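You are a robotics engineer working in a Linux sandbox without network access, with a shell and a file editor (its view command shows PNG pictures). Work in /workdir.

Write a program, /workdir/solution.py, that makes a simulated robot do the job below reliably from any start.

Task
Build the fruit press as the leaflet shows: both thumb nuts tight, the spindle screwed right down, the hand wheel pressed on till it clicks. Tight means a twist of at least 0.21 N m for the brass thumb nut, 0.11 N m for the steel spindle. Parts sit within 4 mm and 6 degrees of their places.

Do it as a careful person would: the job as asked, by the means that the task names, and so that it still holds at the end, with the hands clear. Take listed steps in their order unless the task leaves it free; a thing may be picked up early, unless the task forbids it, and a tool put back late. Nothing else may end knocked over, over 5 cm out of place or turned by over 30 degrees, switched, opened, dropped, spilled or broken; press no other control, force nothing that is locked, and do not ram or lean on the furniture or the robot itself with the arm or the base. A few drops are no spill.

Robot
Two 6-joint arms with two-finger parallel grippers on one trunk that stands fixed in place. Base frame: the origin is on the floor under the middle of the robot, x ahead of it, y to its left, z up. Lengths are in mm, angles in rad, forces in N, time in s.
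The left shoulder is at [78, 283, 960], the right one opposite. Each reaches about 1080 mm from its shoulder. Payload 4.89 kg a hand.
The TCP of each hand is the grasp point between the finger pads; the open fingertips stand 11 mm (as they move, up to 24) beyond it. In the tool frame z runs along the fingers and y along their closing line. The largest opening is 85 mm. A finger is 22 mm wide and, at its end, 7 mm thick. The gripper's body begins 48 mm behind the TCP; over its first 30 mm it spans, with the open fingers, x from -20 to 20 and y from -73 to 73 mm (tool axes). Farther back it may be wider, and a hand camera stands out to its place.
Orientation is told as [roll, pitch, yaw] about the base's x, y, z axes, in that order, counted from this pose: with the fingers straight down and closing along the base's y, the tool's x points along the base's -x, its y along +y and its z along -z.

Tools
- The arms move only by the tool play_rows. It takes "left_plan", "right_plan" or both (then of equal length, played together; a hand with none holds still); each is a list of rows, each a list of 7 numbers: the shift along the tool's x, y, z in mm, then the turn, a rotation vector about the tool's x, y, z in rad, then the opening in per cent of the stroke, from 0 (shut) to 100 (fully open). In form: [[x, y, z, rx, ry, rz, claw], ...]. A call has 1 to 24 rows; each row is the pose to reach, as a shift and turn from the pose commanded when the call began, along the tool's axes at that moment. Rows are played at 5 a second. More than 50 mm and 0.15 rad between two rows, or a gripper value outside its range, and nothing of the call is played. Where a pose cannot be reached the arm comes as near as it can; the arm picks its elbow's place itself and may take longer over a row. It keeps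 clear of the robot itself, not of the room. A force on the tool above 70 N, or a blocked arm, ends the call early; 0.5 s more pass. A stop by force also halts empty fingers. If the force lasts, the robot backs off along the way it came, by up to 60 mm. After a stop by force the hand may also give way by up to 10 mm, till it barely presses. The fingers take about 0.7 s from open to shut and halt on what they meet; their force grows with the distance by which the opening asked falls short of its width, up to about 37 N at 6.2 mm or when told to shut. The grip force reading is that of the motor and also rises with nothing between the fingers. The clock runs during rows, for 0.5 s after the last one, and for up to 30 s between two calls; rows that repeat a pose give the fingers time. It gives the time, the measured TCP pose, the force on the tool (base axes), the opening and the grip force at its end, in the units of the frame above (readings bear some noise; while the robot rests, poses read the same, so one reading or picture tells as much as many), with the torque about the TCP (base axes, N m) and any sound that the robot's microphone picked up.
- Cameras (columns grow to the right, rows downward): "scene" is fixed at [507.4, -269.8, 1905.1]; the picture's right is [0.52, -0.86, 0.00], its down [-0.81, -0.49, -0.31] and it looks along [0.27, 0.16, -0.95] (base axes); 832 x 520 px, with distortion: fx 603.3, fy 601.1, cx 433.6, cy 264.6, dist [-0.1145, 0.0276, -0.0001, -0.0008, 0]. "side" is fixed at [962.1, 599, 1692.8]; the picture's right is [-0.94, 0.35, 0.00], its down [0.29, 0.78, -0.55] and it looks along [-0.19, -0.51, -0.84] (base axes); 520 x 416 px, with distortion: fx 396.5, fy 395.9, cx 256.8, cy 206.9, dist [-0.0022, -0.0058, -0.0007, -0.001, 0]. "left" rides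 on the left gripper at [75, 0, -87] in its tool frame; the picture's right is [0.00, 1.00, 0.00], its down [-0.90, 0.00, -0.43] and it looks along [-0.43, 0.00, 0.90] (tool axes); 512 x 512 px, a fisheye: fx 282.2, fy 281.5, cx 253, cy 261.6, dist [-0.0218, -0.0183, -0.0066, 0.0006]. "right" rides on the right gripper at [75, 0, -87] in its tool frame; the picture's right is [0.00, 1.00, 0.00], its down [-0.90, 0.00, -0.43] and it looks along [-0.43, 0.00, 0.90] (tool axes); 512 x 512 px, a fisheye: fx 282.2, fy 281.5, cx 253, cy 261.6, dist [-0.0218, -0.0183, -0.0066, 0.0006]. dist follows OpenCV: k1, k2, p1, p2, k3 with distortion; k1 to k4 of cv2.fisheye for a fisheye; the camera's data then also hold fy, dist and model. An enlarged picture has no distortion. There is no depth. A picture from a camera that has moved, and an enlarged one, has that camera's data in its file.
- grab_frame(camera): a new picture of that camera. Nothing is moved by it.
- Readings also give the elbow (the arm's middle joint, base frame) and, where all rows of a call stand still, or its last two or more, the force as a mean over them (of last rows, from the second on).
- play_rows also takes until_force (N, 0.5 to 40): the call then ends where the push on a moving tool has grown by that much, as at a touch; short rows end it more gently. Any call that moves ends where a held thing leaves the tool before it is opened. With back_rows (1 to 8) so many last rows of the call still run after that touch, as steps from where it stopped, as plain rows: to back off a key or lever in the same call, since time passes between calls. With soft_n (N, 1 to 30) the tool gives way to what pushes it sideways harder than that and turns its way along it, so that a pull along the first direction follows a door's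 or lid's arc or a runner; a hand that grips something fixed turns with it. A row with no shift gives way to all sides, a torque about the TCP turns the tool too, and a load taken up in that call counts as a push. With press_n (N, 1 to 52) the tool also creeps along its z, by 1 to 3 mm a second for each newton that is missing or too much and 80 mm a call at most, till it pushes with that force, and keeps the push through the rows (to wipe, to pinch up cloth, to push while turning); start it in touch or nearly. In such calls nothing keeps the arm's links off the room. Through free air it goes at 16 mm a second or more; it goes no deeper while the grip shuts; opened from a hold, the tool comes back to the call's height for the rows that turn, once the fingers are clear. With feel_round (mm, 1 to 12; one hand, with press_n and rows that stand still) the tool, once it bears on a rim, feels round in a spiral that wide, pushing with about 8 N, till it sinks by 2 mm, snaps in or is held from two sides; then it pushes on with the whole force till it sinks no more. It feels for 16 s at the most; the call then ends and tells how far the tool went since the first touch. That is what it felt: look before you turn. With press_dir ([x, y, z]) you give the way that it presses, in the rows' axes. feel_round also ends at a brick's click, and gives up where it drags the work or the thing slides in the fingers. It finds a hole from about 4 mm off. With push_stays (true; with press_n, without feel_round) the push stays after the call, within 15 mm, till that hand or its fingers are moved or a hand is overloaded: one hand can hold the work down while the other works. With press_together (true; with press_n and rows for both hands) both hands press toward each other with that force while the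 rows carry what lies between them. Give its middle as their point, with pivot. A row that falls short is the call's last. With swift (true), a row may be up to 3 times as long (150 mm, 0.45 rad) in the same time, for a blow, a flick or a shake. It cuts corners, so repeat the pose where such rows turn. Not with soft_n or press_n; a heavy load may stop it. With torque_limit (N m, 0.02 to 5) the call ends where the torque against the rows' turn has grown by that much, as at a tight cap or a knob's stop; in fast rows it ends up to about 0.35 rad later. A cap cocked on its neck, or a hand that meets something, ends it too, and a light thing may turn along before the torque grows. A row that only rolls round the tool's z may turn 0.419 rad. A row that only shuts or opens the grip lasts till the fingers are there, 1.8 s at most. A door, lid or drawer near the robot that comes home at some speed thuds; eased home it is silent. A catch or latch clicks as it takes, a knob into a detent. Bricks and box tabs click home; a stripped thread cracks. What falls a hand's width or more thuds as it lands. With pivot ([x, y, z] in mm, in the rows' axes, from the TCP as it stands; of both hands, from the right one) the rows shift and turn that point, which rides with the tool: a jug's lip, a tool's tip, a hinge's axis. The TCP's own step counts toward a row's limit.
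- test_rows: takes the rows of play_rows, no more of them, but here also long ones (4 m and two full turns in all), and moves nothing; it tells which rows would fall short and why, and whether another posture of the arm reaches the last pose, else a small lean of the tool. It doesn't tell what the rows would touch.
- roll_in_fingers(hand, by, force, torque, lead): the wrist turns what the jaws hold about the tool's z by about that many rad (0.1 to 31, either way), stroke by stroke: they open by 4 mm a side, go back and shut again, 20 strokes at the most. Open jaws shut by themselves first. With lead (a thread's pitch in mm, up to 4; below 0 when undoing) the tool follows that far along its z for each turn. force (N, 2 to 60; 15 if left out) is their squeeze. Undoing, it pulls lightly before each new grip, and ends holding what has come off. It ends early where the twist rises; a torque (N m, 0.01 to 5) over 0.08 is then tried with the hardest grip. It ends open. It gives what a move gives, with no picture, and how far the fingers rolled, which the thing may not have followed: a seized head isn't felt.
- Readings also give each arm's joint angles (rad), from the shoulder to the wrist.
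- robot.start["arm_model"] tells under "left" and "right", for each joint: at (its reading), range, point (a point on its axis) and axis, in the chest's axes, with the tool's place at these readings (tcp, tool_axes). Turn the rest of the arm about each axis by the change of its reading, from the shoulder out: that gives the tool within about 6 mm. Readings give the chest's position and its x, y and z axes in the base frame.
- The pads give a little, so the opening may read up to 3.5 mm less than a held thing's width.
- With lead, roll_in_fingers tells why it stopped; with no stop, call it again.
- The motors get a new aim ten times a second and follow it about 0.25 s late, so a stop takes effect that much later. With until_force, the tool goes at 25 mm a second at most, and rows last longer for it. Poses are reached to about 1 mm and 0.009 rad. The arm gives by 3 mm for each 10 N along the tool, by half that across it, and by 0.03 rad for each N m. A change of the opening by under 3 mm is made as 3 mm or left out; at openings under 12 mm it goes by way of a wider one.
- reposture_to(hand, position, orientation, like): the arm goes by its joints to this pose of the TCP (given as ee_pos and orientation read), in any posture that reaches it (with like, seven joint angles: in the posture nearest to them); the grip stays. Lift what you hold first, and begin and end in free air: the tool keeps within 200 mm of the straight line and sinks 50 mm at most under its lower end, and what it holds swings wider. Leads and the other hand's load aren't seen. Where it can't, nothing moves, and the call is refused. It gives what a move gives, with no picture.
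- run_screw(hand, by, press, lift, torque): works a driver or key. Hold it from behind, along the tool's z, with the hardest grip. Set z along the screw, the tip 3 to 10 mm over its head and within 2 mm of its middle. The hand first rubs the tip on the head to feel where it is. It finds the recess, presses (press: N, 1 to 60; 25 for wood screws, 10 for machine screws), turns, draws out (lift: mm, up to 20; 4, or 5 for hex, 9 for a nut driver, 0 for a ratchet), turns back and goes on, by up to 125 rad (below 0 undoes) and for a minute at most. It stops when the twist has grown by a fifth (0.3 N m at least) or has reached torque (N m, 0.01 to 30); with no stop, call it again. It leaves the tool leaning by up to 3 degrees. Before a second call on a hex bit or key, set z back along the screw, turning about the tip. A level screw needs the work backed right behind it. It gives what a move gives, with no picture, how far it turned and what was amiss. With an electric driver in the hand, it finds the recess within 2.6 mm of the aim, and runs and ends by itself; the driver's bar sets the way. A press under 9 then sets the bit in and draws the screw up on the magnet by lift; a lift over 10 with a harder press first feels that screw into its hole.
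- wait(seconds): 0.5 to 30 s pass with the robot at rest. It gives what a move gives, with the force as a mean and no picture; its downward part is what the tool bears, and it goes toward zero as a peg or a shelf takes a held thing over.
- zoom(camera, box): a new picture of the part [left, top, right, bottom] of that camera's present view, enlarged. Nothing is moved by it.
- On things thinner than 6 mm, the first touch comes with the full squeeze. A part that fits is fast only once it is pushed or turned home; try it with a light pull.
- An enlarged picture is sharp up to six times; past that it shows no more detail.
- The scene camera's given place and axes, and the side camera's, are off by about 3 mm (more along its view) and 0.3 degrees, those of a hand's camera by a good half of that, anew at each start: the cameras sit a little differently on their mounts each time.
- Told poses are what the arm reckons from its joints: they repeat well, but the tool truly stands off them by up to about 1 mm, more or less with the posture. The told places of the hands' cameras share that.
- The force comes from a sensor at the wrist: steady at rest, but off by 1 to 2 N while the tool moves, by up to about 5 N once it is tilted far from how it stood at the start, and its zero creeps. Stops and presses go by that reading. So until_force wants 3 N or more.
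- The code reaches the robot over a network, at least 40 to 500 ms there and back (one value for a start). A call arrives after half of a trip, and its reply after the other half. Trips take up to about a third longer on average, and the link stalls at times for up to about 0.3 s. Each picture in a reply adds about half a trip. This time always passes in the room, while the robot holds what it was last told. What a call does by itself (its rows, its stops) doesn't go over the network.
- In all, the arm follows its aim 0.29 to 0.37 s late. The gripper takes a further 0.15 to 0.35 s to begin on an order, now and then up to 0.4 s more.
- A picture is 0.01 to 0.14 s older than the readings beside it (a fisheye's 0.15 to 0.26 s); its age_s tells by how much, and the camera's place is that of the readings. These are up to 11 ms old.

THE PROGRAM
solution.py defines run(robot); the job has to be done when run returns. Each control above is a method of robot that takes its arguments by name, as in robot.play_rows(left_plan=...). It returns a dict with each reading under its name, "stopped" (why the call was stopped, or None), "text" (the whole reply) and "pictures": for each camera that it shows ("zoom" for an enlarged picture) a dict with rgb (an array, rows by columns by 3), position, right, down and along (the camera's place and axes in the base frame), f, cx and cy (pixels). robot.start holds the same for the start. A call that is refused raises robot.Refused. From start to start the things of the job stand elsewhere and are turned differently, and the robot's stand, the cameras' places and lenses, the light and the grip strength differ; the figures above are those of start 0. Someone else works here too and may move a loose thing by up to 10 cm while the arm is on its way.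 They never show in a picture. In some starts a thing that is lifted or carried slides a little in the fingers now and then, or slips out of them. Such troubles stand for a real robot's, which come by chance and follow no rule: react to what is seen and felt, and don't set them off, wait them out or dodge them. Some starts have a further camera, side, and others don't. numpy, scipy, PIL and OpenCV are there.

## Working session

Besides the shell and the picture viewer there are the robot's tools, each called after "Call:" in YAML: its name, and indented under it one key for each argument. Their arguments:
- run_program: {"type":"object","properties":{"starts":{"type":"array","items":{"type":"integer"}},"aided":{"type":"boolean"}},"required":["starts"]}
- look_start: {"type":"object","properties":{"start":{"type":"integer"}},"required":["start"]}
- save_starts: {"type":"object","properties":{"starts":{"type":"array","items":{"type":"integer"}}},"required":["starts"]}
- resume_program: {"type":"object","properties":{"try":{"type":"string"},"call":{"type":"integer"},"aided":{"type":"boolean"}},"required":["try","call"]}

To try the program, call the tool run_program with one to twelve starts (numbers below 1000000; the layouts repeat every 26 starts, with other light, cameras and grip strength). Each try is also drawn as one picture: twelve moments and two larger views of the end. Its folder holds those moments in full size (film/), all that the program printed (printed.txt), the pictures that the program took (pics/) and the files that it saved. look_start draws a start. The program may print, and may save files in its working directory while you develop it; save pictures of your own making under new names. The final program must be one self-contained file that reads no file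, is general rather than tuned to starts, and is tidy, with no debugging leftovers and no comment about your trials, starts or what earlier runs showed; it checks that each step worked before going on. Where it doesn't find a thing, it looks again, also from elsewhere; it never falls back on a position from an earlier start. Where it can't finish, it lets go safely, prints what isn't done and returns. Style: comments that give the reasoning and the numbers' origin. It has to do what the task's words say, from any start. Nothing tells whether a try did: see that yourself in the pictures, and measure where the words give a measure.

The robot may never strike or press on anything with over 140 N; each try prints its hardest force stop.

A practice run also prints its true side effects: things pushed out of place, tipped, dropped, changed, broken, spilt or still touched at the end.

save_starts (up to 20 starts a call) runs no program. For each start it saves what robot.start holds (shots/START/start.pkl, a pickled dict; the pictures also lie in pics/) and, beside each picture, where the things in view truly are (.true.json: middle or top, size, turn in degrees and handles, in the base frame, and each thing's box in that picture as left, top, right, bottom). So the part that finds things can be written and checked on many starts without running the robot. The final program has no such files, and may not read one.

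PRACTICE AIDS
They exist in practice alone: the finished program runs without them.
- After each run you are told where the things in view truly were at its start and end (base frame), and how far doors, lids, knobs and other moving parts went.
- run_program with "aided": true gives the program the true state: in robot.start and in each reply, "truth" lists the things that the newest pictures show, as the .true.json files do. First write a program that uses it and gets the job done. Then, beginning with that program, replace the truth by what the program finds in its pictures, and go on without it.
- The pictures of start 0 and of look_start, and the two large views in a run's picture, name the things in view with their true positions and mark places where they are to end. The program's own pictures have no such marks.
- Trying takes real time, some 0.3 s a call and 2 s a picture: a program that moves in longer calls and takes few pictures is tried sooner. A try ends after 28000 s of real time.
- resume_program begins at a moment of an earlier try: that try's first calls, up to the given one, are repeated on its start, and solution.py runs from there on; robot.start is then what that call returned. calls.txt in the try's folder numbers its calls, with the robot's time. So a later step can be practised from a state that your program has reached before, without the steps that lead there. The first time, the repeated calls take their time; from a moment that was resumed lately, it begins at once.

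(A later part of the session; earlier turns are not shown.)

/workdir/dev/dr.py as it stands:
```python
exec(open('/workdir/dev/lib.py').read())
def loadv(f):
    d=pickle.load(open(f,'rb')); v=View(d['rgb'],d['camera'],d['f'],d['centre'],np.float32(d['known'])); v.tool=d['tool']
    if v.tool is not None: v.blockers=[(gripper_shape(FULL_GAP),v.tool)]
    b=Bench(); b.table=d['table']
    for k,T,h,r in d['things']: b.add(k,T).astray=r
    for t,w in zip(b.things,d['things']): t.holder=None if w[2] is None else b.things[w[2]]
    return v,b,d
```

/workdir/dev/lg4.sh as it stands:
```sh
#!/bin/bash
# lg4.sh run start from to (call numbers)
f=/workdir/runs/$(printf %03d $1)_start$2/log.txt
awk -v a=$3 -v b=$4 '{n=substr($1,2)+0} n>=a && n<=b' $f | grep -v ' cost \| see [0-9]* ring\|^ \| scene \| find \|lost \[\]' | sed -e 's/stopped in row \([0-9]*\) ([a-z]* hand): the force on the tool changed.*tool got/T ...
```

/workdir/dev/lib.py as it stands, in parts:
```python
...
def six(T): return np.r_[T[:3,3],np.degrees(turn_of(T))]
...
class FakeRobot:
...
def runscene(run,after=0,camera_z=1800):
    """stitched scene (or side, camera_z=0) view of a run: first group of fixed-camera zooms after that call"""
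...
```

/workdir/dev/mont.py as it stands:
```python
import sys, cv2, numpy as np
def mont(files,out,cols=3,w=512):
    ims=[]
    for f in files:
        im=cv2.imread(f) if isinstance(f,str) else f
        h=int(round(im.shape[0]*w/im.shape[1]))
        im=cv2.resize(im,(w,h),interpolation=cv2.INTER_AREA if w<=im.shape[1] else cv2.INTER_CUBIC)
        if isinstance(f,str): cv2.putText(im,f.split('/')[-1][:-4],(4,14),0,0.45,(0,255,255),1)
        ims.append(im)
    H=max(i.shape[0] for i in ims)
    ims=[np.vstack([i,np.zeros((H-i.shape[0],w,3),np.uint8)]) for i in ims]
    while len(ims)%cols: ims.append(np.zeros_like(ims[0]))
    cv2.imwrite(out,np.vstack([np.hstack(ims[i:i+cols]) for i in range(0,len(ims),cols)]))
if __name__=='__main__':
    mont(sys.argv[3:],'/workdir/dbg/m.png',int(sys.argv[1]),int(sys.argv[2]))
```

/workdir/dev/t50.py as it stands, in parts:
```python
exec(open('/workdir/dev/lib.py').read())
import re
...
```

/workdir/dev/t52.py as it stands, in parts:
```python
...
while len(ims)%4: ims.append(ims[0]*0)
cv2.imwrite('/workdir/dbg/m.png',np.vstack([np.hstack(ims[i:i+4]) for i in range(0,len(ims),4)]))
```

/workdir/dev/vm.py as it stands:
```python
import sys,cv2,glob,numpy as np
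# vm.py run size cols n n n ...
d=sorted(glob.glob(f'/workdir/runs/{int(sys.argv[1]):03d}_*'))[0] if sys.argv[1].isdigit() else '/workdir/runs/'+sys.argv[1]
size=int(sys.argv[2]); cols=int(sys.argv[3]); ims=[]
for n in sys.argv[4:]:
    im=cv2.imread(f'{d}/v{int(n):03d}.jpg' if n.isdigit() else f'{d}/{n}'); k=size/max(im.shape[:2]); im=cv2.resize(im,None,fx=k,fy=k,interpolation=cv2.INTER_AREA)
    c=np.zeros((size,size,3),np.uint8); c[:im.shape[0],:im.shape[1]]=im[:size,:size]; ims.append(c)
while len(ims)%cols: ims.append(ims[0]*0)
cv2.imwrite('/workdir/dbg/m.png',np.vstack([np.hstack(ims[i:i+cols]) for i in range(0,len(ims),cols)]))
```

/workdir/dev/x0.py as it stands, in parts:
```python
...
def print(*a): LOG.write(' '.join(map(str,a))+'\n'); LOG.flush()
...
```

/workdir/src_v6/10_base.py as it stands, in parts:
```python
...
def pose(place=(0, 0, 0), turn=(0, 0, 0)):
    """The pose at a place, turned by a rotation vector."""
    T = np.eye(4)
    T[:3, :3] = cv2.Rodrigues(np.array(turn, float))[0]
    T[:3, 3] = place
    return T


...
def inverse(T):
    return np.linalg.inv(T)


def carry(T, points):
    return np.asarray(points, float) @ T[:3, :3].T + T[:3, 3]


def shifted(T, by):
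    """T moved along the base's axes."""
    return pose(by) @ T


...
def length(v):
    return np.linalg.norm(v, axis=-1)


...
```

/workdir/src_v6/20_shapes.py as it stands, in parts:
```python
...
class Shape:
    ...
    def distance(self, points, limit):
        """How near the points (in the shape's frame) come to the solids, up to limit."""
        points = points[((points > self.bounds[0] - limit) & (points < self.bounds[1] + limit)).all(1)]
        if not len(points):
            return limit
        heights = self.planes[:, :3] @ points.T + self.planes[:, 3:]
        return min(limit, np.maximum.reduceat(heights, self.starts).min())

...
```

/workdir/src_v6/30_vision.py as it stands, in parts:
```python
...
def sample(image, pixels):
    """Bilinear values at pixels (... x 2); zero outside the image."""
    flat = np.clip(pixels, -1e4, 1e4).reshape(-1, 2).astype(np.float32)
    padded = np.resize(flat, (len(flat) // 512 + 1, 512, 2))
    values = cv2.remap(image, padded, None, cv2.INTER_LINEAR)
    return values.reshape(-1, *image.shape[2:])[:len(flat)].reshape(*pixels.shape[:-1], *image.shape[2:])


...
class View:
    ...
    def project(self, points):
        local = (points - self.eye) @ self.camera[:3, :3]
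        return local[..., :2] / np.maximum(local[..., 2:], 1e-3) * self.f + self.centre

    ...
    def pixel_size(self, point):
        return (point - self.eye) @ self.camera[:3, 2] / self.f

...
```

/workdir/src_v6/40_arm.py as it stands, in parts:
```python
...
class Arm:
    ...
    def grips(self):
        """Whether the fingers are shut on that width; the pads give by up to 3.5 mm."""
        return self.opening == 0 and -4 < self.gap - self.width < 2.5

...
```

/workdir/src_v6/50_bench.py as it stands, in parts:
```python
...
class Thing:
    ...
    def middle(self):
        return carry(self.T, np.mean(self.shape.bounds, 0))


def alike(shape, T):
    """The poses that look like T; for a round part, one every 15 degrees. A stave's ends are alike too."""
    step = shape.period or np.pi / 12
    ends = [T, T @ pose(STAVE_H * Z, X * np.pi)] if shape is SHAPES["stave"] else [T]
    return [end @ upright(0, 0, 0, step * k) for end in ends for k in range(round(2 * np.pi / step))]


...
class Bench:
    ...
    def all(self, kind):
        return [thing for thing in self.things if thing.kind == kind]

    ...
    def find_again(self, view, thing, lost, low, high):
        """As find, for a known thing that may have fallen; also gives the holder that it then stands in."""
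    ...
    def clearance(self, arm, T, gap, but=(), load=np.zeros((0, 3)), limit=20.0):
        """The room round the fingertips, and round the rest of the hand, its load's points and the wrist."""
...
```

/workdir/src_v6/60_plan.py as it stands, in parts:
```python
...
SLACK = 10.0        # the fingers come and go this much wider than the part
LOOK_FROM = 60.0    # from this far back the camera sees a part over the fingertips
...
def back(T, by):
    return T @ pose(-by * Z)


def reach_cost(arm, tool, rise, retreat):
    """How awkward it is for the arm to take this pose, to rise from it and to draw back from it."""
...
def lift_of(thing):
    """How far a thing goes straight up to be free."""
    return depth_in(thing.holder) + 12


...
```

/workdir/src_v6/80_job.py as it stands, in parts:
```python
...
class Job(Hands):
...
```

```bash
cd /workdir && cat > dev/t54.py <<'EOF'
exec(open('/workdir/dev/lib.py').read())
# crops of fixed-camera views: t54.py run start call x y ...
ims=[]
A=sys.argv[1:]
for k in range(0,len(A),4):
    run,call,x,y=A[k],int(A[k+1]),float(A[k+2]),float(A[k+3])
    v=runscene(run,call); u=v.project(np.array([[x,y,770.]]))[0]; r=int(170/v.pixel_size(np.array([x,y,770.])))
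    im=cv2.getRectSubPix(np.uint8(np.clip(v.rgb[:,:,::-1],0,255)),(2*r,2*r),tuple(map(float,u)))
    im=cv2.resize(im,(400,400),interpolation=cv2.INTER_CUBIC); cv2.putText(im,f'{run} {call}',(4,18),0,0.6,(0,0,255),2); ims.append(im)
while len(ims)%3: ims.append(ims[0]*0)
cv2.imwrite('/workdir/dbg/m.png',np.vstack([np.hstack(ims[i:i+3]) for i in range(0,len(ims),3)]))
EOF
python3 dev/t54.py 029_start169 90 820 260 029_start169 194 800 280 029_start169 248 800 280 029_start170 90 880 230 029_start170 220 880 230 029_start170 464 880 230
```

```text
(no output)
```

View /workdir/dbg/m.png

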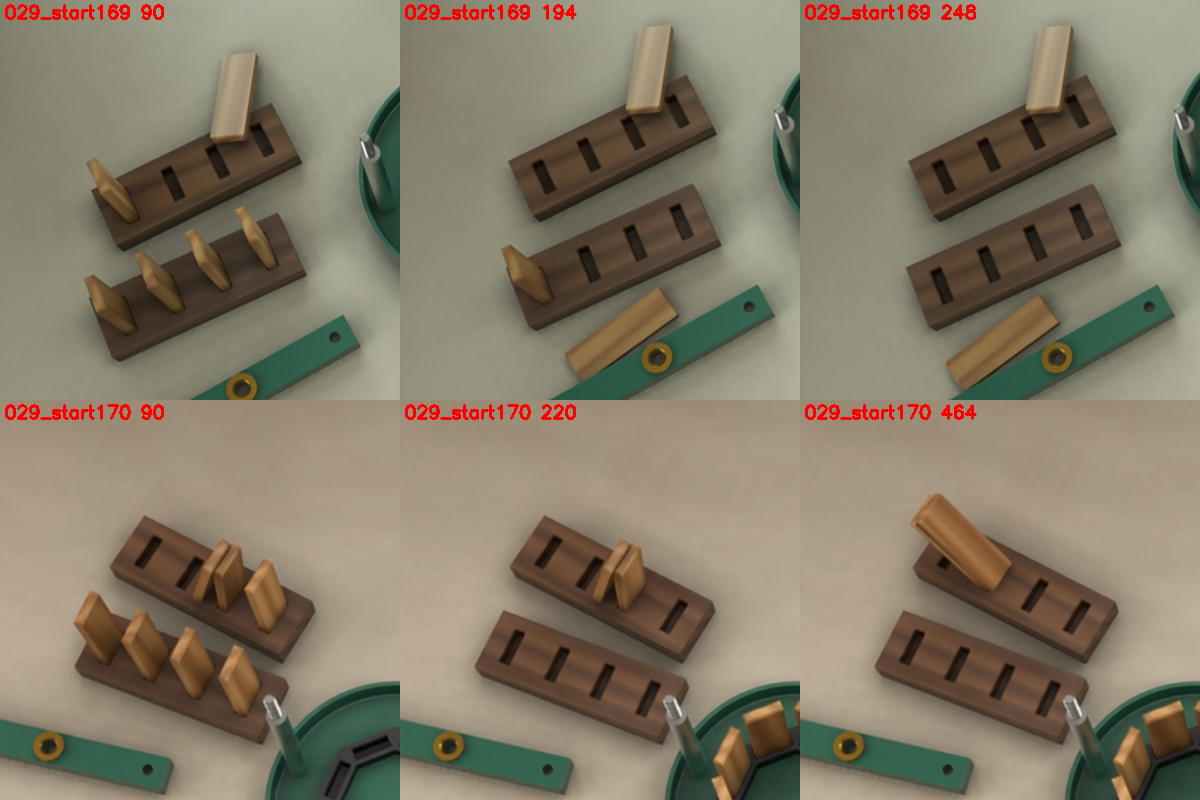

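```bash
cd /workdir && cat > dev/t55.py <<'EOF'
exec(open('/workdir/dev/lib.py').read())
v=runscene('029_start169',248)
rgb=cv2.GaussianBlur(v.rgb.astype(np.float32),(0,0),1.0); ref=np.percentile(rgb[::4,::4],75,(0,1))+1
print(ref)
for name,p in dict(pale=(903,205,763),pale2=(920,200,757),flat=(687,318,748),rack=(846,258,760),rack2=(752,285,760),table=(950,300,740),shadow=(800,280,740),table2=(700,100,740)).items():
    u=v.project(np.array([p],float)); c=sample(rgb,u)[0]/ref
    print(name,c,'g-b %.3f'%((c[1]-c[2])/np.sqrt(c[1]+.05)),'r-b %.3f'%((c[0]-c[2])/np.sqrt(c[1]+.05)), 'r-g %.3f'%((c[0]-c[1])/np.sqrt(c[1]+.05)))
EOF
python3 dev/t55.py; sed -n 1,40p dev/t44.py; ls dev | tr '\n' ' '
```

```text
[151.1  146.05 126.41]
pale [1.11 1.03 0.97] g-b 0.059 r-b 0.131 r-g 0.072
pale2 [1.14 1.06 1.  ] g-b 0.061 r-b 0.131 r-g 0.070
flat [0.89 0.7  0.51] g-b 0.221 r-b 0.437 r-g 0.216
rack [0.65 0.52 0.43] g-b 0.116 r-b 0.293 r-g 0.177
rack2 [0.55 0.46 0.41] g-b 0.066 r-b 0.202 r-g 0.135
table [0.96 0.99 0.98] g-b 0.007 r-b -0.014 r-g -0.021
shadow [0.71 0.72 0.71] g-b 0.017 r-b 0.001 r-g -0.015
table2 [0.28 0.49 0.46] g-b 0.046 r-b -0.248 r-g -0.293
exec(open('/workdir/dev/dr.py').read())
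mode=sys.argv[1]
for f in sorted(glob.glob('/workdir/runs/026*/%s*.pkl'%mode)):
    v,b,d=loadv(f)
    alltrue=[np.array(eval(l[l.index('['):l.index(']')+1])) for l in open(f.rsplit('/',1)[0]+'/log.txt') if 'TRUE oak' in l]
    gone=[s for s in b.all('stave') if s.astray and min(length(s.middle-u) for u in alltrue)>9]
    if mode=='close':
        if 'stave' not in d['target']['name']: continue
        b.things=[t for t in b.things if (not t.astray or t.kind=='stave') and t not in gone[1:]]
        c=np.array(d['target']['centre']); t0=time.time(); mid=c[:2]+[7,-5]
        T,q,h=b.find_again(v,gone[0],gone[:1],mid-40,mid+40)
        print(f.split('/')[3][-3:],c,d['target']['tilt'],'q%.2f %s t%.0f'%(q,(carry(T,47.5*Z)-c).round(0),np.degrees(tilt_of(T))),h and h.kind,'%.0fs'%(time.time()-t0),flush=True)
    else:
        t0=time.time(); was=[t for t in b.things if t.astray]
        try: b.resurvey([v])
        except Trouble as e: print(e)
        true=[(l.split('[')[0].split()[-1],np.array(eval(l[l.index('['):l.index(']')+1])),l.split()[-1]) for l in open(f.rsplit('/',1)[0]+'/log.txt') if 'TRUE' in l]
        o=[]
        for t in was:
            L=[(length(t.middle-u),u,tl) for k,u,tl in true if k==t.kind]
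            if L:
                e,u,tl=min(L,key=lambda x:x[0])
                if e>6 or float(tl)>3: o.append('%s e%.0f t%.0f/%s%s'%(t.kind,e,np.degrees(tilt_of(t.T)),tl,'H' if t.holder else ''))
        print(f.split('/')[3][-3:],o,'%.0fs'%(time.time()-t0),flush=True)
build.py collect.py dbg.py dr.py ed.py fit0.py geo.py lg.sh lg2.sh lg3.sh lg4.sh lib.py mont.py res.py slides.py sp.py surveyonly.py t1.py t10.py t11.py t12.py t13.py t14.py t15.py t16.py t17.py t18.py t19.py t2.py t20.py t21.py t22.py t23.py t24.py t25.py t26.py t27.py t3.py t30.py t31.py t32.py t33.py t34.py t35.py t36.py t37.py t38.py t39.py t4.py t40.py t41.py t42.py t43.py t44.py t45.py t46.py t47.py t48.py t49.py t5.py t50.py t51.py t52.py t53.py t54.py t55.py t6.py t7.py t8.py t9.py vm.py x0.py x1.py x2.py x3.py x4.py x5.py x6.py x7.py x8.py 
```

```bash
cd /workdir && awk '{n=substr($1,2)+0} n>=165 && n<=247' runs/029_start169/log.txt | grep -v "cost\|see [0-9]* ring\| scene \(pan\|ring\|hoop\|bar\|plate\|nut\|wheel\|block\|spindle\)" | cut -c1-150 | head -70
```

```text
#168 see 64 stave 0.88 [786.5, 63.7, 779.7, 0.1, 0.2, -45.7] d [-0.1, -0.4, 0.7, 0.2, 0.2, 0.1] 
#168 PLAN stave left 0.79 8
#171 see 65 stave 0.83 [754.2, 264.5, 748.0, -0.0, -0.0, 4.7] d [0.0, -0.7, 0.0, -0.0, -0.0, 0.0] 
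#174 gripped 7.90 [1.0, -1.4, 0.8]
#178 see 66 stave 0.94 [750.8, 79.2, 807.4, -0.1, 0.1, -0.7] d [-0.8, -0.1, 0.4, 0.0, 0.0, -0.2] 
#181 lowered None 0.35 [0.8, -0.4, 4.7] 7.90
#185 see 68 stave 0.87 [751.6, 80.0, 779.4, -0.0, -0.1, -0.9] d [-0.0, 1.0, 0.4, -0.0, -0.1, -0.1] 
#185 PLAN stave left 0.00 8
#187 see 69 stave 0.78 [750.9, 306.5, 748.0, 0.1, 0.0, 4.6] d [0.1, -0.5, -0.0, 0.1, 0.0, -0.1] 
#190 gripped 7.90 [0.5, -0.6, 0.3]
#191 INJECT stave 6
#193 TROUBLE the stave slipped out of the fingers
#206 scene rack 0.89 [847.2, 258.6, 740.0, 0.0, 0.0, 7.0]
#206 find rack [752.5, 285.8, 740.0, 0.0, 0.0, 4.5] 0.91
#206 scene rack 0.00 [752.4, 286.1, 740.0, 0.0, 0.0, 4.6]
#206 find rack [847.2, 258.6, 740.0, 0.0, 0.0, 7.0] 0.90
#206 scene stave -0.18 [757.4, 306.4, 748.0, 0.1, 0.0, 4.7]
#206 scene stave 0.59 [799.0, 29.0, 779.0, -0.0, -0.0, -90.9]
#206 scene stave -0.20 [758.3, 222.1, 748.0, 0.0, 0.0, 4.8]
#206 scene stave -0.26 [756.0, 261.7, 748.0, 0.0, 0.0, 4.5]
#206 scene stave -0.17 [757.4, 306.5, 748.0, 0.0, 0.0, 4.5]
#206 scene stave 0.67 [747.0, 348.8, 748.0, 0.0, 0.0, 4.7]
#206 scene stave 0.05 [849.5, 195.0, 748.0, 0.0, 0.0, 5.9]
#206 scene stave -0.14 [853.4, 237.5, 748.0, 0.0, 0.0, 7.0]
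#206 scene stave -0.31 [844.6, 279.5, 748.0, 0.0, 0.0, 7.0]
#206 find stave [747.1, 349.0, 747.9, 0.1, -0.0, 4.6] 0.71 True 1.00
#206 scene stave -0.17 [848.5, 278.1, 748.0, 0.1, 0.0, 6.8]
#206 scene stave -0.21 [720.7, 64.5, 779.0, 0.0, 0.0, 44.0]
#206 scene stave -0.20 [758.3, 222.1, 748.0, 0.0, 0.0, 4.8]
#206 scene stave -0.26 [756.0, 261.7, 748.0, 0.0, 0.0, 4.5]
#206 scene stave -0.17 [757.4, 306.5, 748.0, 0.0, 0.0, 4.5]
#206 scene stave 0.05 [849.5, 195.0, 748.0, 0.0, 0.0, 5.9]
#206 scene stave -0.14 [853.4, 237.5, 748.0, 0.0, 0.0, 7.0]
#206 scene stave -0.18 [848.5, 277.9, 748.0, 0.0, 0.0, 7.0]
#206 find stave [672.7, 347.4, 744.0, 89.2, 14.1, 14.1] 0.60 False 1.00
#206 lost []
#208 find stave [747.7, 348.5, 748.0, 0.1, -0.1, 4.8] 0.74 True 1.00
#208 see 97 stave 0.74 [747.7, 348.5, 748.0, 0.1, -0.1, 4.8] d [0.6, -0.5, 0.1, 0.0, -0.1, 0.1] 
#208 PLAN stave left -0.26 8
#210 see 98 stave 0.75 [747.4, 348.2, 748.0, 0.1, -0.1, 4.7] d [-0.3, -0.3, 0.0, 0.0, 0.0, -0.0] 
#213 gripped 7.90 [-0.5, 0.3, 0.6]
#218 see 99 stave 0.88 [715.7, 64.7, 806.7, -0.5, 0.1, -135.8] d [-0.2, -0.1, 0.2, -0.2, 0.2, 0.1] 
#221 lowered None 0.16 [0.5, -0.3, 3.9] 7.90
#225 see 101 stave 0.78 [716.3, 65.8, 779.6, 0.2, 0.0, -135.7] d [0.1, 0.3, 0.6, 0.1, -0.1, 0.3] 
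#228 find stave [674.5, 346.1, 744.0, 89.4, 12.6, 12.6] 0.64 False 1.00
#228 see 102 stave 0.64 [674.5, 346.1, 744.0, 89.4, 12.6, 12.6] d [1.8, -1.2, 0.0, 0.0, 0.0, -2.0]  TILT90
#228 NUDGE stave left [695.1, 234.6, 768.9, 1.5, -165.0, 0.2] [692.3, 388.6, 768.9, 1.5, -165.0, 0.2]
#232 nudged stopped in row 8 (left hand): the force on the tool changed by as much as was asked; the commanded pose now lies on the row's line, as far
#234 TROUBLE no hand could get round the stave
#245 scene rack 0.94 [752.5, 285.9, 740.0, 0.0, 0.0, 4.5]
#245 scene rack 0.89 [847.2, 258.6, 740.0, 0.0, 0.0, 7.0]
#245 scene stave 0.18 [682.6, 368.0, 744.0, 89.3, 13.5, 13.5]
#245 scene stave 0.00 [716.1, 64.8, 779.0, 0.0, 0.0, 44.2]
#245 scene stave -0.20 [758.2, 222.2, 748.0, 0.0, 0.0, 4.7]
#245 scene stave -0.26 [756.0, 261.8, 748.0, 0.0, 0.0, 4.5]
#245 scene stave -0.16 [757.5, 305.8, 748.0, 0.0, 0.0, 4.6]
#245 scene stave -0.20 [743.8, 346.8, 748.0, 0.0, 0.0, 4.6]
#245 scene stave 0.04 [849.5, 195.0, 748.0, 0.0, 0.0, 5.9]
#245 scene stave -0.16 [853.4, 237.6, 748.0, 0.0, 0.0, 7.0]
#245 scene stave -0.16 [848.5, 278.6, 748.0, 0.0, 0.0, 7.0]
#245 find stave [657.9, 359.2, 755.0, 53.6, 77.9, -53.6] 0.54 False 1.00
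#245 lost []
#245 PLAN stave left 0.00 8
#247 see 122 stave 0.25 [837.4, 319.8, 748.0, -0.0, -0.0, 6.0] d [-2.1, -1.4, -0.0, -0.0, -0.0, -1.0] ERR[-66, 115, 36] TILT107
#247 TROUBLE the stave does not show where it should be
```

```bash
cd /workdir && dev/lg4.sh 29 170 85 470 | grep -v "gripped\|lowered\|PLAN stave" | head -90
```

```text
#87 INJECT stave 5
#89 !! stave slipped out of the fingers
#103 lost ['stave']
#114 see 37 stave 0.60 [893,232,763,-1.9,-28,170]  TILT19
#116 see 38 stave 0.49 [893,233,756,-0.8,-17,171] ERR[0,6,-5] TILT19
#119 see 39 stave 0.12 [887,254,762,-3.2,-36,168] ERR[-7,17,-2] TILT19
#119 TROUBLE no hand could get round the stave
#132 see 57 stave 0.77 [814,283,748,0,0,-0.2] 
#139 see 58 stave 0.93 [804,-32,807,0,-0.2,44] 
#146 see 60 stave 0.82 [804,-33,779,-0.5,-0.3,44] 
#148 see 61 stave 0.80 [814,241,748,0,0,-0.1] 
#156 see 62 stave 0.87 [819,2,807,-0.2,0,89] 
#163 see 64 stave 0.78 [819,2,779,-0.1,0,89] 
#165 see 65 stave 0.82 [814,199,748,0,0,-0.1] 
#172 see 66 stave 0.90 [804,37,806,-0.1,-0.3,-45] 
#179 see 68 stave 0.82 [804,38,779,0,0,-45] 
#182 see 69 stave 0.85 [890,167,748,0,0,-7.1] 
#189 see 70 stave 0.94 [768,52,806,-0.4,0,-0.6] 
#196 see 72 stave 0.92 [769,52,806,0.1,0,-1.1] 
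#203 see 74 stave 0.93 [770,52,779,0,0,-1.4] 
#205 see 75 stave 0.79 [814,157,748,0,0,-0.1] 
#212 see 76 stave 0.83 [734,39,807,0.1,-0.2,43] 
#219 see 78 stave 0.87 [734,39,779,-0.1,0.1,43] 
#219 TROUBLE no hand could get round the stave
#230 PLAN aside stave left -0.26 30 [890,168,748,0,0,172]
#233 see 102 stave 0.38 [896,208,760,4.6,17,-178] ERR[-1,-4,12] TILT8
#233 !! stave does not show where it should be
#245 PLAN aside stave left 0.00 30 [890,168,748,0,0,172]
#248 see 124 stave 0.38 [890,209,760,-5.5,-16,173] ERR[-8,-3,12] TILT8
#250 !! left arm was stopped on its way: TOUCH
#264 PLAN aside stave left 0.00 30 [890,168,748,0,0,172]
#267 see 148 stave 0.41 [897,217,760,-5.8,-15,170] ERR[1,-9,-1] TILT19
#273 see 149 stave 0.63 [889,145,778,0.2,20,172] ERR[0,-4,11] TILT2
#274 see 150 rack 0.80 [896,222,740,0,0,173] 
#280 see 151 stave 0.60 [890,156,776,0,2.2,173] ERR[0,-8,9] TILT12
#281 see 152 rack 0.63 [896,222,740,0,0,173] 
#339 !! stave stops 20 mm short of its place
#343 see 153 stave 0.51 [903,287,775,0.8,0,-6.4] ERR[0,10,7] TILT17
#344 see 154 rack 0.79 [896,221,739,0,0,174] 
#350 see 155 stave 0.51 [903,287,776,1.3,0,-6.1] ERR[-1,12,8] TILT18
#351 see 156 rack 0.80 [896,221,740,0,0,174] 
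#405 see 157 stave 0.48 [904,284,748,-3.3,0.8,-6.8] ERR[2,15,-1] TILT32
#417 TROUBLE no hand could get round the stave
#428 lost ['stave']
#437 lost ['stave']
#442 see 216 stave -0.40 [904,284,748,-3.3,0.8,-6.8] ERR[2,15,-1] TILT32
#442 see 217 stave -0.34 [890,163,748,0,0,173] ERR[-13,-102,-8] TILT33
#442 see 218 stave -0.40 [903,284,748,0,0,174] ERR[0,12,-2] TILT32
#442 see 219 stave -0.40 [898,242,748,0,0,174] ERR[-5,-24,-8] TILT33
#442 see 220 stave -0.35 [894,201,748,0,0,174] ERR[-10,-64,-8] TILT33
#442 see 221 stave -0.36 [889,162,748,0,0,174] ERR[-14,-103,-8] TILT33
#442 see 222 stave -0.06 [820,159,748,0,0,-0.4] ERR[48,107,-30]
#442 see 223 stave -0.10 [816,194,748,0,0,-0.6] ERR[-88,-72,-8] TILT33
#442 see 224 stave -0.40 [814,241,748,0,0,-0.1] ERR[-89,-24,-8] TILT33
#442 see 225 stave -0.29 [808,278,748,0,0,0.1] ERR[-94,6,-2] TILT32
#442 lost ['stave']
#447 see 226 stave -0.40 [904,284,748,-3.3,0.8,-6.8] ERR[2,15,-1] TILT32
#447 see 227 stave -0.35532436 [890,168,748,0,0,172] ERR[-14,-98,-8] TILT33
#447 see 228 stave -0.40 [903,284,748,0,0,174] ERR[0,12,-2] TILT32
#447 see 229 stave -0.31 [898,242,748,0,0,174] ERR[-5,-24,-8] TILT33
#447 see 230 stave -0.30 [888,193,748,0,0,174] ERR[-15,-73,-8] TILT33
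#447 see 231 stave -0.4 [889,158,748,0,0,174] ERR[-14,-107,-8] TILT33
#447 see 232 stave -0.36979657 [814,157,748,0,0,-0.1] ERR[42,105,-30]
#447 see 233 stave -0.14 [813,204,748,0,0,-0.6] ERR[-90,-62,-8] TILT33
#447 see 234 stave -0.14 [815,242,748,0,0,-0.3] ERR[-89,-23,-8] TILT33
#447 see 235 stave -0.15 [819,279,748,0,0,-0.3] ERR[-83,8,-2] TILT32
#447 lost ['stave']
#453 see 236 stave -0.4 [904,284,748,-3.3,0.8,-6.8] ERR[2,15,-1] TILT32
#453 see 237 stave -0.4 [890,168,748,0,0,172] ERR[-14,-98,-8] TILT33
#453 see 238 stave -0.4 [903,284,748,0,0,174] ERR[0,12,-2] TILT32
#453 see 239 stave -0.4 [898,242,748,0,0,174] ERR[-5,-24,-8] TILT33
#453 see 240 stave -0.4 [894,200,748,0,0,174] ERR[-10,-65,-8] TILT33
#453 see 241 stave -0.4 [889,158,748,0,0,174] ERR[-14,-107,-8] TILT33
#453 see 242 stave -0.4 [814,157,748,0,0,-0.1] ERR[42,105,-30]
#453 see 243 stave -0.4 [814,199,748,0,0,-0.1] ERR[-90,-66,-8] TILT33
#453 see 244 stave -0.4 [814,241,748,0,0,-0.1] ERR[-89,-24,-8] TILT33
#453 see 245 stave -0.4 [814,283,748,0,0,-0.1] ERR[-88,12,-2] TILT32
#453 lost ['stave']
#458 see 246 stave -0.4 [904,284,748,-3.3,0.8,-6.8] ERR[2,15,-1] TILT32
#458 see 247 stave -0.4 [890,168,748,0,0,172] ERR[-14,-98,-8] TILT33
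#458 see 248 stave -0.4 [903,284,748,0,0,174] ERR[0,12,-2] TILT32
#458 see 249 stave -0.4 [898,242,748,0,0,174] ERR[-5,-24,-8] TILT33
#458 see 250 stave -0.4 [894,200,748,0,0,174] ERR[-10,-65,-8] TILT33
#458 see 251 stave -0.4 [889,158,748,0,0,174] ERR[-14,-107,-8] TILT33
#458 see 252 stave -0.4 [814,157,748,0,0,-0.1] ERR[42,105,-30]
#458 see 253 stave -0.4 [814,199,748,0,0,-0.1] ERR[-90,-66,-8] TILT33
#458 see 254 stave -0.4 [814,241,748,0,0,-0.1] ERR[-89,-24,-8] TILT33
#458 see 255 stave -0.4 [814,283,748,0,0,-0.1] ERR[-88,12,-2] TILT32
#458 lost ['stave']
#461 see 256 stave 0.65 [900,240,762,-2.4,43,167] ERR[-4,-3,1] TILT33
```

```bash
cd /workdir && ls runs/029_start170/close*; cat > dev/t56.py <<'EOF'
exec(open('/workdir/dev/dr.py').read())
v,b,d=loadv('/workdir/runs/029_start170/close37.pkl'); th=b.things[d['index']]
m=th.middle[:2]; T,q,h=b.find_again(v,th,[th],m-40,m+40); th.T,th.holder=T,h
print([ (t['centre'],t['tilt']) for t in d['truth'] if 'stave' in t['name'] and t['centre'][0]>860]); print(six(T),th.middle)
job=Job(FakeRobot(170%26)); job.bench=b; arm=job.arms[0]
nb=min((s for s in b.all('stave') if s is not th),key=lambda s:length(s.middle-th.middle)); print(six(nb.T), nb.shape.distance(carry(inverse(nb.T)@th.T,th.shape.skin),20))
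for t in (th,nb):
  for g in grips('stave',False):
    for V in alike(t.shape,t.T):
        tool=V@g.pose; c=reach_cost(arm,tool,lift_of(t),LOOK_FROM)
        if c<40 and g.width==30:
            print(t is th,g.width,int(np.degrees(g.lean)),g.pose[:3,3].round(),'%.1f'%c,[np.round(b.clearance(arm,P,gap,(t,),limit=12.),1).tolist() for P,gap in [(back(tool,by),g.width+SLACK) for by in (0,15)]+[(shifted(tool,12*Z),g.width)]])
EOF
python3 dev/t56.py; python3 dev/vm.py 029_start170 400 3 37 38 102
```

```text
runs/029_start170/close256.pkl
runs/029_start170/close37.pkl
runs/029_start170/close38.pkl
runs/029_start170/close39.pkl
[([892.0, 218.0, 808.0], 19), ([895.0, 204.0, 795.0], 8), ([891.0, 168.0, 795.0], 0)]
[893.61 232.53 762.96  -1.86 -28.53 170.6 ] [891.65 217.2  807.88]
[895.56 210.1  748.     0.     0.   172.9 ] -3.6526977784480437
True 30 0 [-0. -0. 92.] 0.9 [[0.2, 12.0], [1.3, 12.0], [-2.4, 12.0]]
True 30 0 [-0. -0. 92.] 1.0 [[0.2, 12.0], [1.3, 12.0], [-2.4, 12.0]]
True 30 0 [-0.  9. 92.] 1.0 [[0.2, 8.9], [1.6, 12.0], [-2.3, 12.0]]
True 30 0 [-0.  9. 92.] 0.9 [[0.2, 12.0], [1.5, 12.0], [-2.0, 12.0]]
True 30 0 [ 0.  9. 92.] 1.0 [[0.2, 8.9], [1.6, 12.0], [-2.3, 12.0]]
True 30 0 [ 0.  9. 92.] 0.9 [[0.2, 12.0], [1.5, 12.0], [-2.0, 12.0]]
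True 30 -14 [ 0.  3. 94.] 1.9 [[0.2, 12.0], [3.2, 12.0], [-1.2, 12.0]]
True 30 -14 [ 0.  3. 94.] 0.6 [[0.2, 12.0], [2.3, 12.0], [-1.7, 12.0]]
True 30 -14 [ 0. 12. 94.] 2.2 [[0.2, 6.1], [4.5, 12.0], [0.6, 12.0]]
True 30 -14 [ 0. 12. 94.] 0.6 [[0.2, 12.0], [4.5, 12.0], [0.4, 12.0]]
True 30 -14 [-0.  6. 94.] 0.7 [[0.2, 12.0], [1.4, 12.0], [-2.6, 12.0]]
True 30 -14 [-0.  6. 94.] 1.7 [[0.2, 12.0], [1.6, 12.0], [-1.8, 12.0]]
True 30 14 [-0. -3. 94.] 0.6 [[0.2, 12.0], [2.3, 12.0], [-1.7, 12.0]]
True 30 14 [-0. -3. 94.] 2.0 [[0.2, 12.0], [3.2, 12.0], [-1.2, 12.0]]
True 30 14 [-0.  6. 94.] 0.6 [[0.2, 12.0], [1.4, 12.0], [-2.6, 12.0]]
True 30 14 [-0.  6. 94.] 1.8 [[0.2, 12.0], [1.6, 12.0], [-1.8, 12.0]]
True 30 14 [ 0. 12. 94.] 2.3 [[0.2, 6.1], [4.5, 12.0], [0.6, 12.0]]
True 30 14 [ 0. 12. 94.] 0.6 [[0.2, 12.0], [4.5, 12.0], [0.4, 12.0]]
True 30 -29 [ 0.  7. 94.] 0.5 [[0.2, 12.0], [2.3, 12.0], [-1.5, 12.0]]
True 30 -29 [ 0. 16. 94.] 0.5 [[0.2, 12.0], [6.1, 12.0], [2.8, 12.0]]
True 30 -29 [-0.  2. 94.] 0.5 [[0.2, 12.0], [0.2, 12.0], [0.0, 12.0]]
True 30 29 [-0. -7. 94.] 0.5 [[0.2, 12.0], [2.3, 12.0], [-1.5, 12.0]]
True 30 29 [-0.  2. 94.] 0.5 [[0.2, 12.0], [0.2, 12.0], [0.0, 12.0]]
True 30 29 [ 0. 16. 94.] 0.6 [[0.2, 12.0], [6.1, 12.0], [2.8, 12.0]]
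True 30 -45 [ 0. 11. 93.] 0.4 [[0.2, 12.0], [2.3, 12.0], [-1.7, 12.0]]
True 30 -45 [ 0. 20. 93.] 0.5 [[0.2, 12.0], [6.9, 12.0], [2.8, 12.0]]
True 30 -45 [-0. -2. 93.] 0.4 [[0.2, 9.8], [0.2, 12.0], [1.4, 12.0]]
True 30 45 [ -0. -11.  93.] 0.5 [[0.2, 12.0], [2.3, 12.0], [-1.7, 12.0]]
True 30 45 [-0. -2. 93.] 0.5 [[0.2, 9.8], [0.2, 12.0], [1.4, 12.0]]
True 30 45 [ 0. 20. 93.] 0.5 [[0.2, 12.0], [6.9, 12.0], [2.8, 12.0]]
True 30 -59 [ 0. 13. 89.] 0.4 [[0.2, 11.4], [1.5, 12.0], [-1.8, 12.0]]
True 30 -59 [ 0. 22. 89.] 0.4 [[0.2, 12.0], [6.0, 12.0], [1.0, 12.0]]
True 30 -59 [-0. -4. 89.] 0.4 [[0.2, 5.6], [0.2, 12.0], [1.1, 12.0]]
True 30 59 [ -0. -13.  89.] 0.6 [[0.2, 11.4], [1.5, 12.0], [-1.8, 12.0]]
True 30 59 [-0. -4. 89.] 0.6 [[0.2, 5.6], [0.2, 12.0], [1.1, 12.0]]
True 30 59 [ 0. 22. 89.] 0.6 [[0.2, 12.0], [6.0, 12.0], [1.0, 12.0]]
True 30 -72 [ 0. 12. 86.] 0.4 [[0.2, 9.2], [0.2, 12.0], [-1.3, 12.0]]
True 30 -72 [ 0. 21. 86.] 0.5 [[0.2, 12.0], [4.7, 12.0], [-1.7, 12.0]]
True 30 -72 [-0. -3. 86.] 0.4 [[0.2, 2.9], [0.2, 12.0], [1.2, 8.9]]
True 30 72 [ -0. -12.  86.] 0.6 [[0.2, 9.2], [0.2, 12.0], [-1.3, 12.0]]
True 30 72 [-0. -3. 86.] 0.6 [[0.2, 2.9], [0.2, 12.0], [1.2, 8.9]]
True 30 72 [ 0. 21. 86.] 0.7 [[0.2, 12.0], [4.7, 12.0], [-1.7, 12.0]]
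False 30 0 [-0. -0. 92.] 0.6 [[0.2, 0.2], [0.2, 7.1], [-3.7, 4.1]]
False 30 0 [-0. -0. 92.] 0.6 [[0.2, 0.2], [0.2, 7.1], [-3.7, 4.1]]
False 30 0 [-0.  9. 92.] 0.6 [[0.2, 0.2], [0.2, 7.4], [-4.0, 3.8]]
False 30 0 [-0.  9. 92.] 0.6 [[0.2, 0.7], [0.2, 7.0], [-3.7, 4.2]]
False 30 0 [ 0.  9. 92.] 0.6 [[0.2, 0.2], [0.2, 7.4], [-4.0, 3.8]]
False 30 0 [ 0.  9. 92.] 0.6 [[0.2, 0.7], [0.2, 7.0], [-3.7, 4.2]]
False 30 -14 [ 0.  3. 94.] 0.9 [[0.2, 0.2], [0.2, 9.5], [-3.6, 5.3]]
False 30 -14 [ 0.  3. 94.] 0.5 [[0.2, 0.2], [0.2, 10.2], [-3.6, 6.6]]
False 30 -14 [ 0. 12. 94.] 0.9 [[0.2, 0.2], [0.2, 12.0], [-4.0, 7.4]]
False 30 -14 [ 0. 12. 94.] 0.5 [[0.2, 7.3], [0.2, 12.0], [-3.9, 10.6]]
False 30 -14 [-0.  6. 94.] 0.5 [[0.2, 0.2], [0.2, 8.6], [-3.8, 5.1]]
False 30 -14 [-0.  6. 94.] 0.8 [[0.2, 0.2], [0.2, 7.3], [-2.4, 3.2]]
False 30 14 [-0. -3. 94.] 0.6 [[0.2, 0.2], [0.2, 10.2], [-3.6, 6.6]]
False 30 14 [-0. -3. 94.] 0.9 [[0.2, 0.2], [0.2, 9.5], [-3.6, 5.3]]
False 30 14 [-0.  6. 94.] 0.6 [[0.2, 0.2], [0.2, 8.6], [-3.8, 5.1]]
False 30 14 [-0.  6. 94.] 0.8 [[0.2, 0.2], [0.2, 7.3], [-2.4, 3.2]]
False 30 14 [ 0. 12. 94.] 1.0 [[0.2, 0.2], [0.2, 12.0], [-4.0, 7.4]]
False 30 14 [ 0. 12. 94.] 0.6 [[0.2, 7.3], [0.2, 12.0], [-3.9, 10.6]]
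False 30 -29 [ 0.  7. 94.] 1.7 [[0.2, 0.2], [0.2, 10.5], [-3.7, 5.3]]
False 30 -29 [ 0.  7. 94.] 0.5 [[0.2, 5.8], [0.2, 12.0], [-3.9, 9.9]]
False 30 -29 [ 0. 16. 94.] 2.0 [[0.2, 1.7], [0.2, 12.0], [-3.7, 8.9]]
False 30 -29 [ 0. 16. 94.] 0.5 [[0.2, 12.0], [3.0, 12.0], [-2.8, 12.0]]
False 30 -29 [-0.  2. 94.] 0.5 [[0.2, 0.2], [0.2, 10.6], [-3.9, 6.7]]
False 30 -29 [-0.  2. 94.] 1.5 [[0.2, 0.2], [0.2, 6.1], [-3.8, 1.7]]
False 30 29 [-0. -7. 94.] 0.6 [[0.2, 5.8], [0.2, 12.0], [-3.9, 9.9]]
False 30 29 [-0. -7. 94.] 1.8 [[0.2, 0.2], [0.2, 10.5], [-3.7, 5.3]]
False 30 29 [-0.  2. 94.] 0.6 [[0.2, 0.2], [0.2, 10.6], [-3.9, 6.7]]
False 30 29 [-0.  2. 94.] 1.5 [[0.2, 0.2], [0.2, 6.1], [-3.8, 1.7]]
False 30 29 [ 0. 16. 94.] 2.0 [[0.2, 1.7], [0.2, 12.0], [-3.7, 8.9]]
False 30 29 [ 0. 16. 94.] 0.6 [[0.2, 12.0], [3.0, 12.0], [-2.8, 12.0]]
False 30 -45 [ 0. 11. 93.] 0.5 [[0.2, 12.0], [0.2, 12.0], [-3.8, 12.0]]
False 30 -45 [ 0. 20. 93.] 0.5 [[0.2, 12.0], [7.2, 12.0], [-3.3, 12.0]]
False 30 -45 [-0. -2. 93.] 0.4 [[0.2, 3.7], [0.2, 12.0], [-4.0, 8.2]]
False 30 45 [ -0. -11.  93.] 0.6 [[0.2, 12.0], [0.2, 12.0], [-3.8, 12.0]]
False 30 45 [-0. -2. 93.] 0.6 [[0.2, 3.7], [0.2, 12.0], [-4.0, 8.2]]
False 30 45 [ 0. 20. 93.] 0.6 [[0.2, 12.0], [7.2, 12.0], [-3.3, 12.0]]
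False 30 -59 [ 0. 13. 89.] 0.6 [[0.2, 12.0], [1.9, 12.0], [-3.8, 12.0]]
False 30 -59 [ 0. 22. 89.] 0.7 [[0.2, 12.0], [10.4, 12.0], [-1.5, 12.0]]
False 30 -59 [-0. -4. 89.] 0.6 [[0.2, 8.1], [0.2, 12.0], [-4.0, 11.0]]
False 30 59 [ -0. -13.  89.] 0.9 [[0.2, 12.0], [1.9, 12.0], [-3.8, 12.0]]
False 30 59 [-0. -4. 89.] 0.8 [[0.2, 8.1], [0.2, 12.0], [-4.0, 11.0]]
False 30 59 [ 0. 22. 89.] 0.9 [[0.2, 12.0], [10.4, 12.0], [-1.5, 12.0]]
False 30 -72 [ 0. 12. 86.] 1.6 [[0.2, 9.7], [1.4, 12.0], [-3.2, 11.8]]
False 30 -72 [ 0. 21. 86.] 1.9 [[0.2, 11.8], [9.9, 12.0], [-2.2, 12.0]]
False 30 -72 [-0. -3. 86.] 1.4 [[0.2, 7.7], [0.2, 10.6], [-4.0, 10.7]]
False 30 72 [ -0. -12.  86.] 2.0 [[0.2, 9.7], [1.4, 12.0], [-3.2, 11.8]]
False 30 72 [-0. -3. 86.] 1.8 [[0.2, 7.7], [0.2, 10.6], [-4.0, 10.7]]
False 30 72 [ 0. 21. 86.] 2.3 [[0.2, 11.8], [9.9, 12.0], [-2.2, 12.0]]
```

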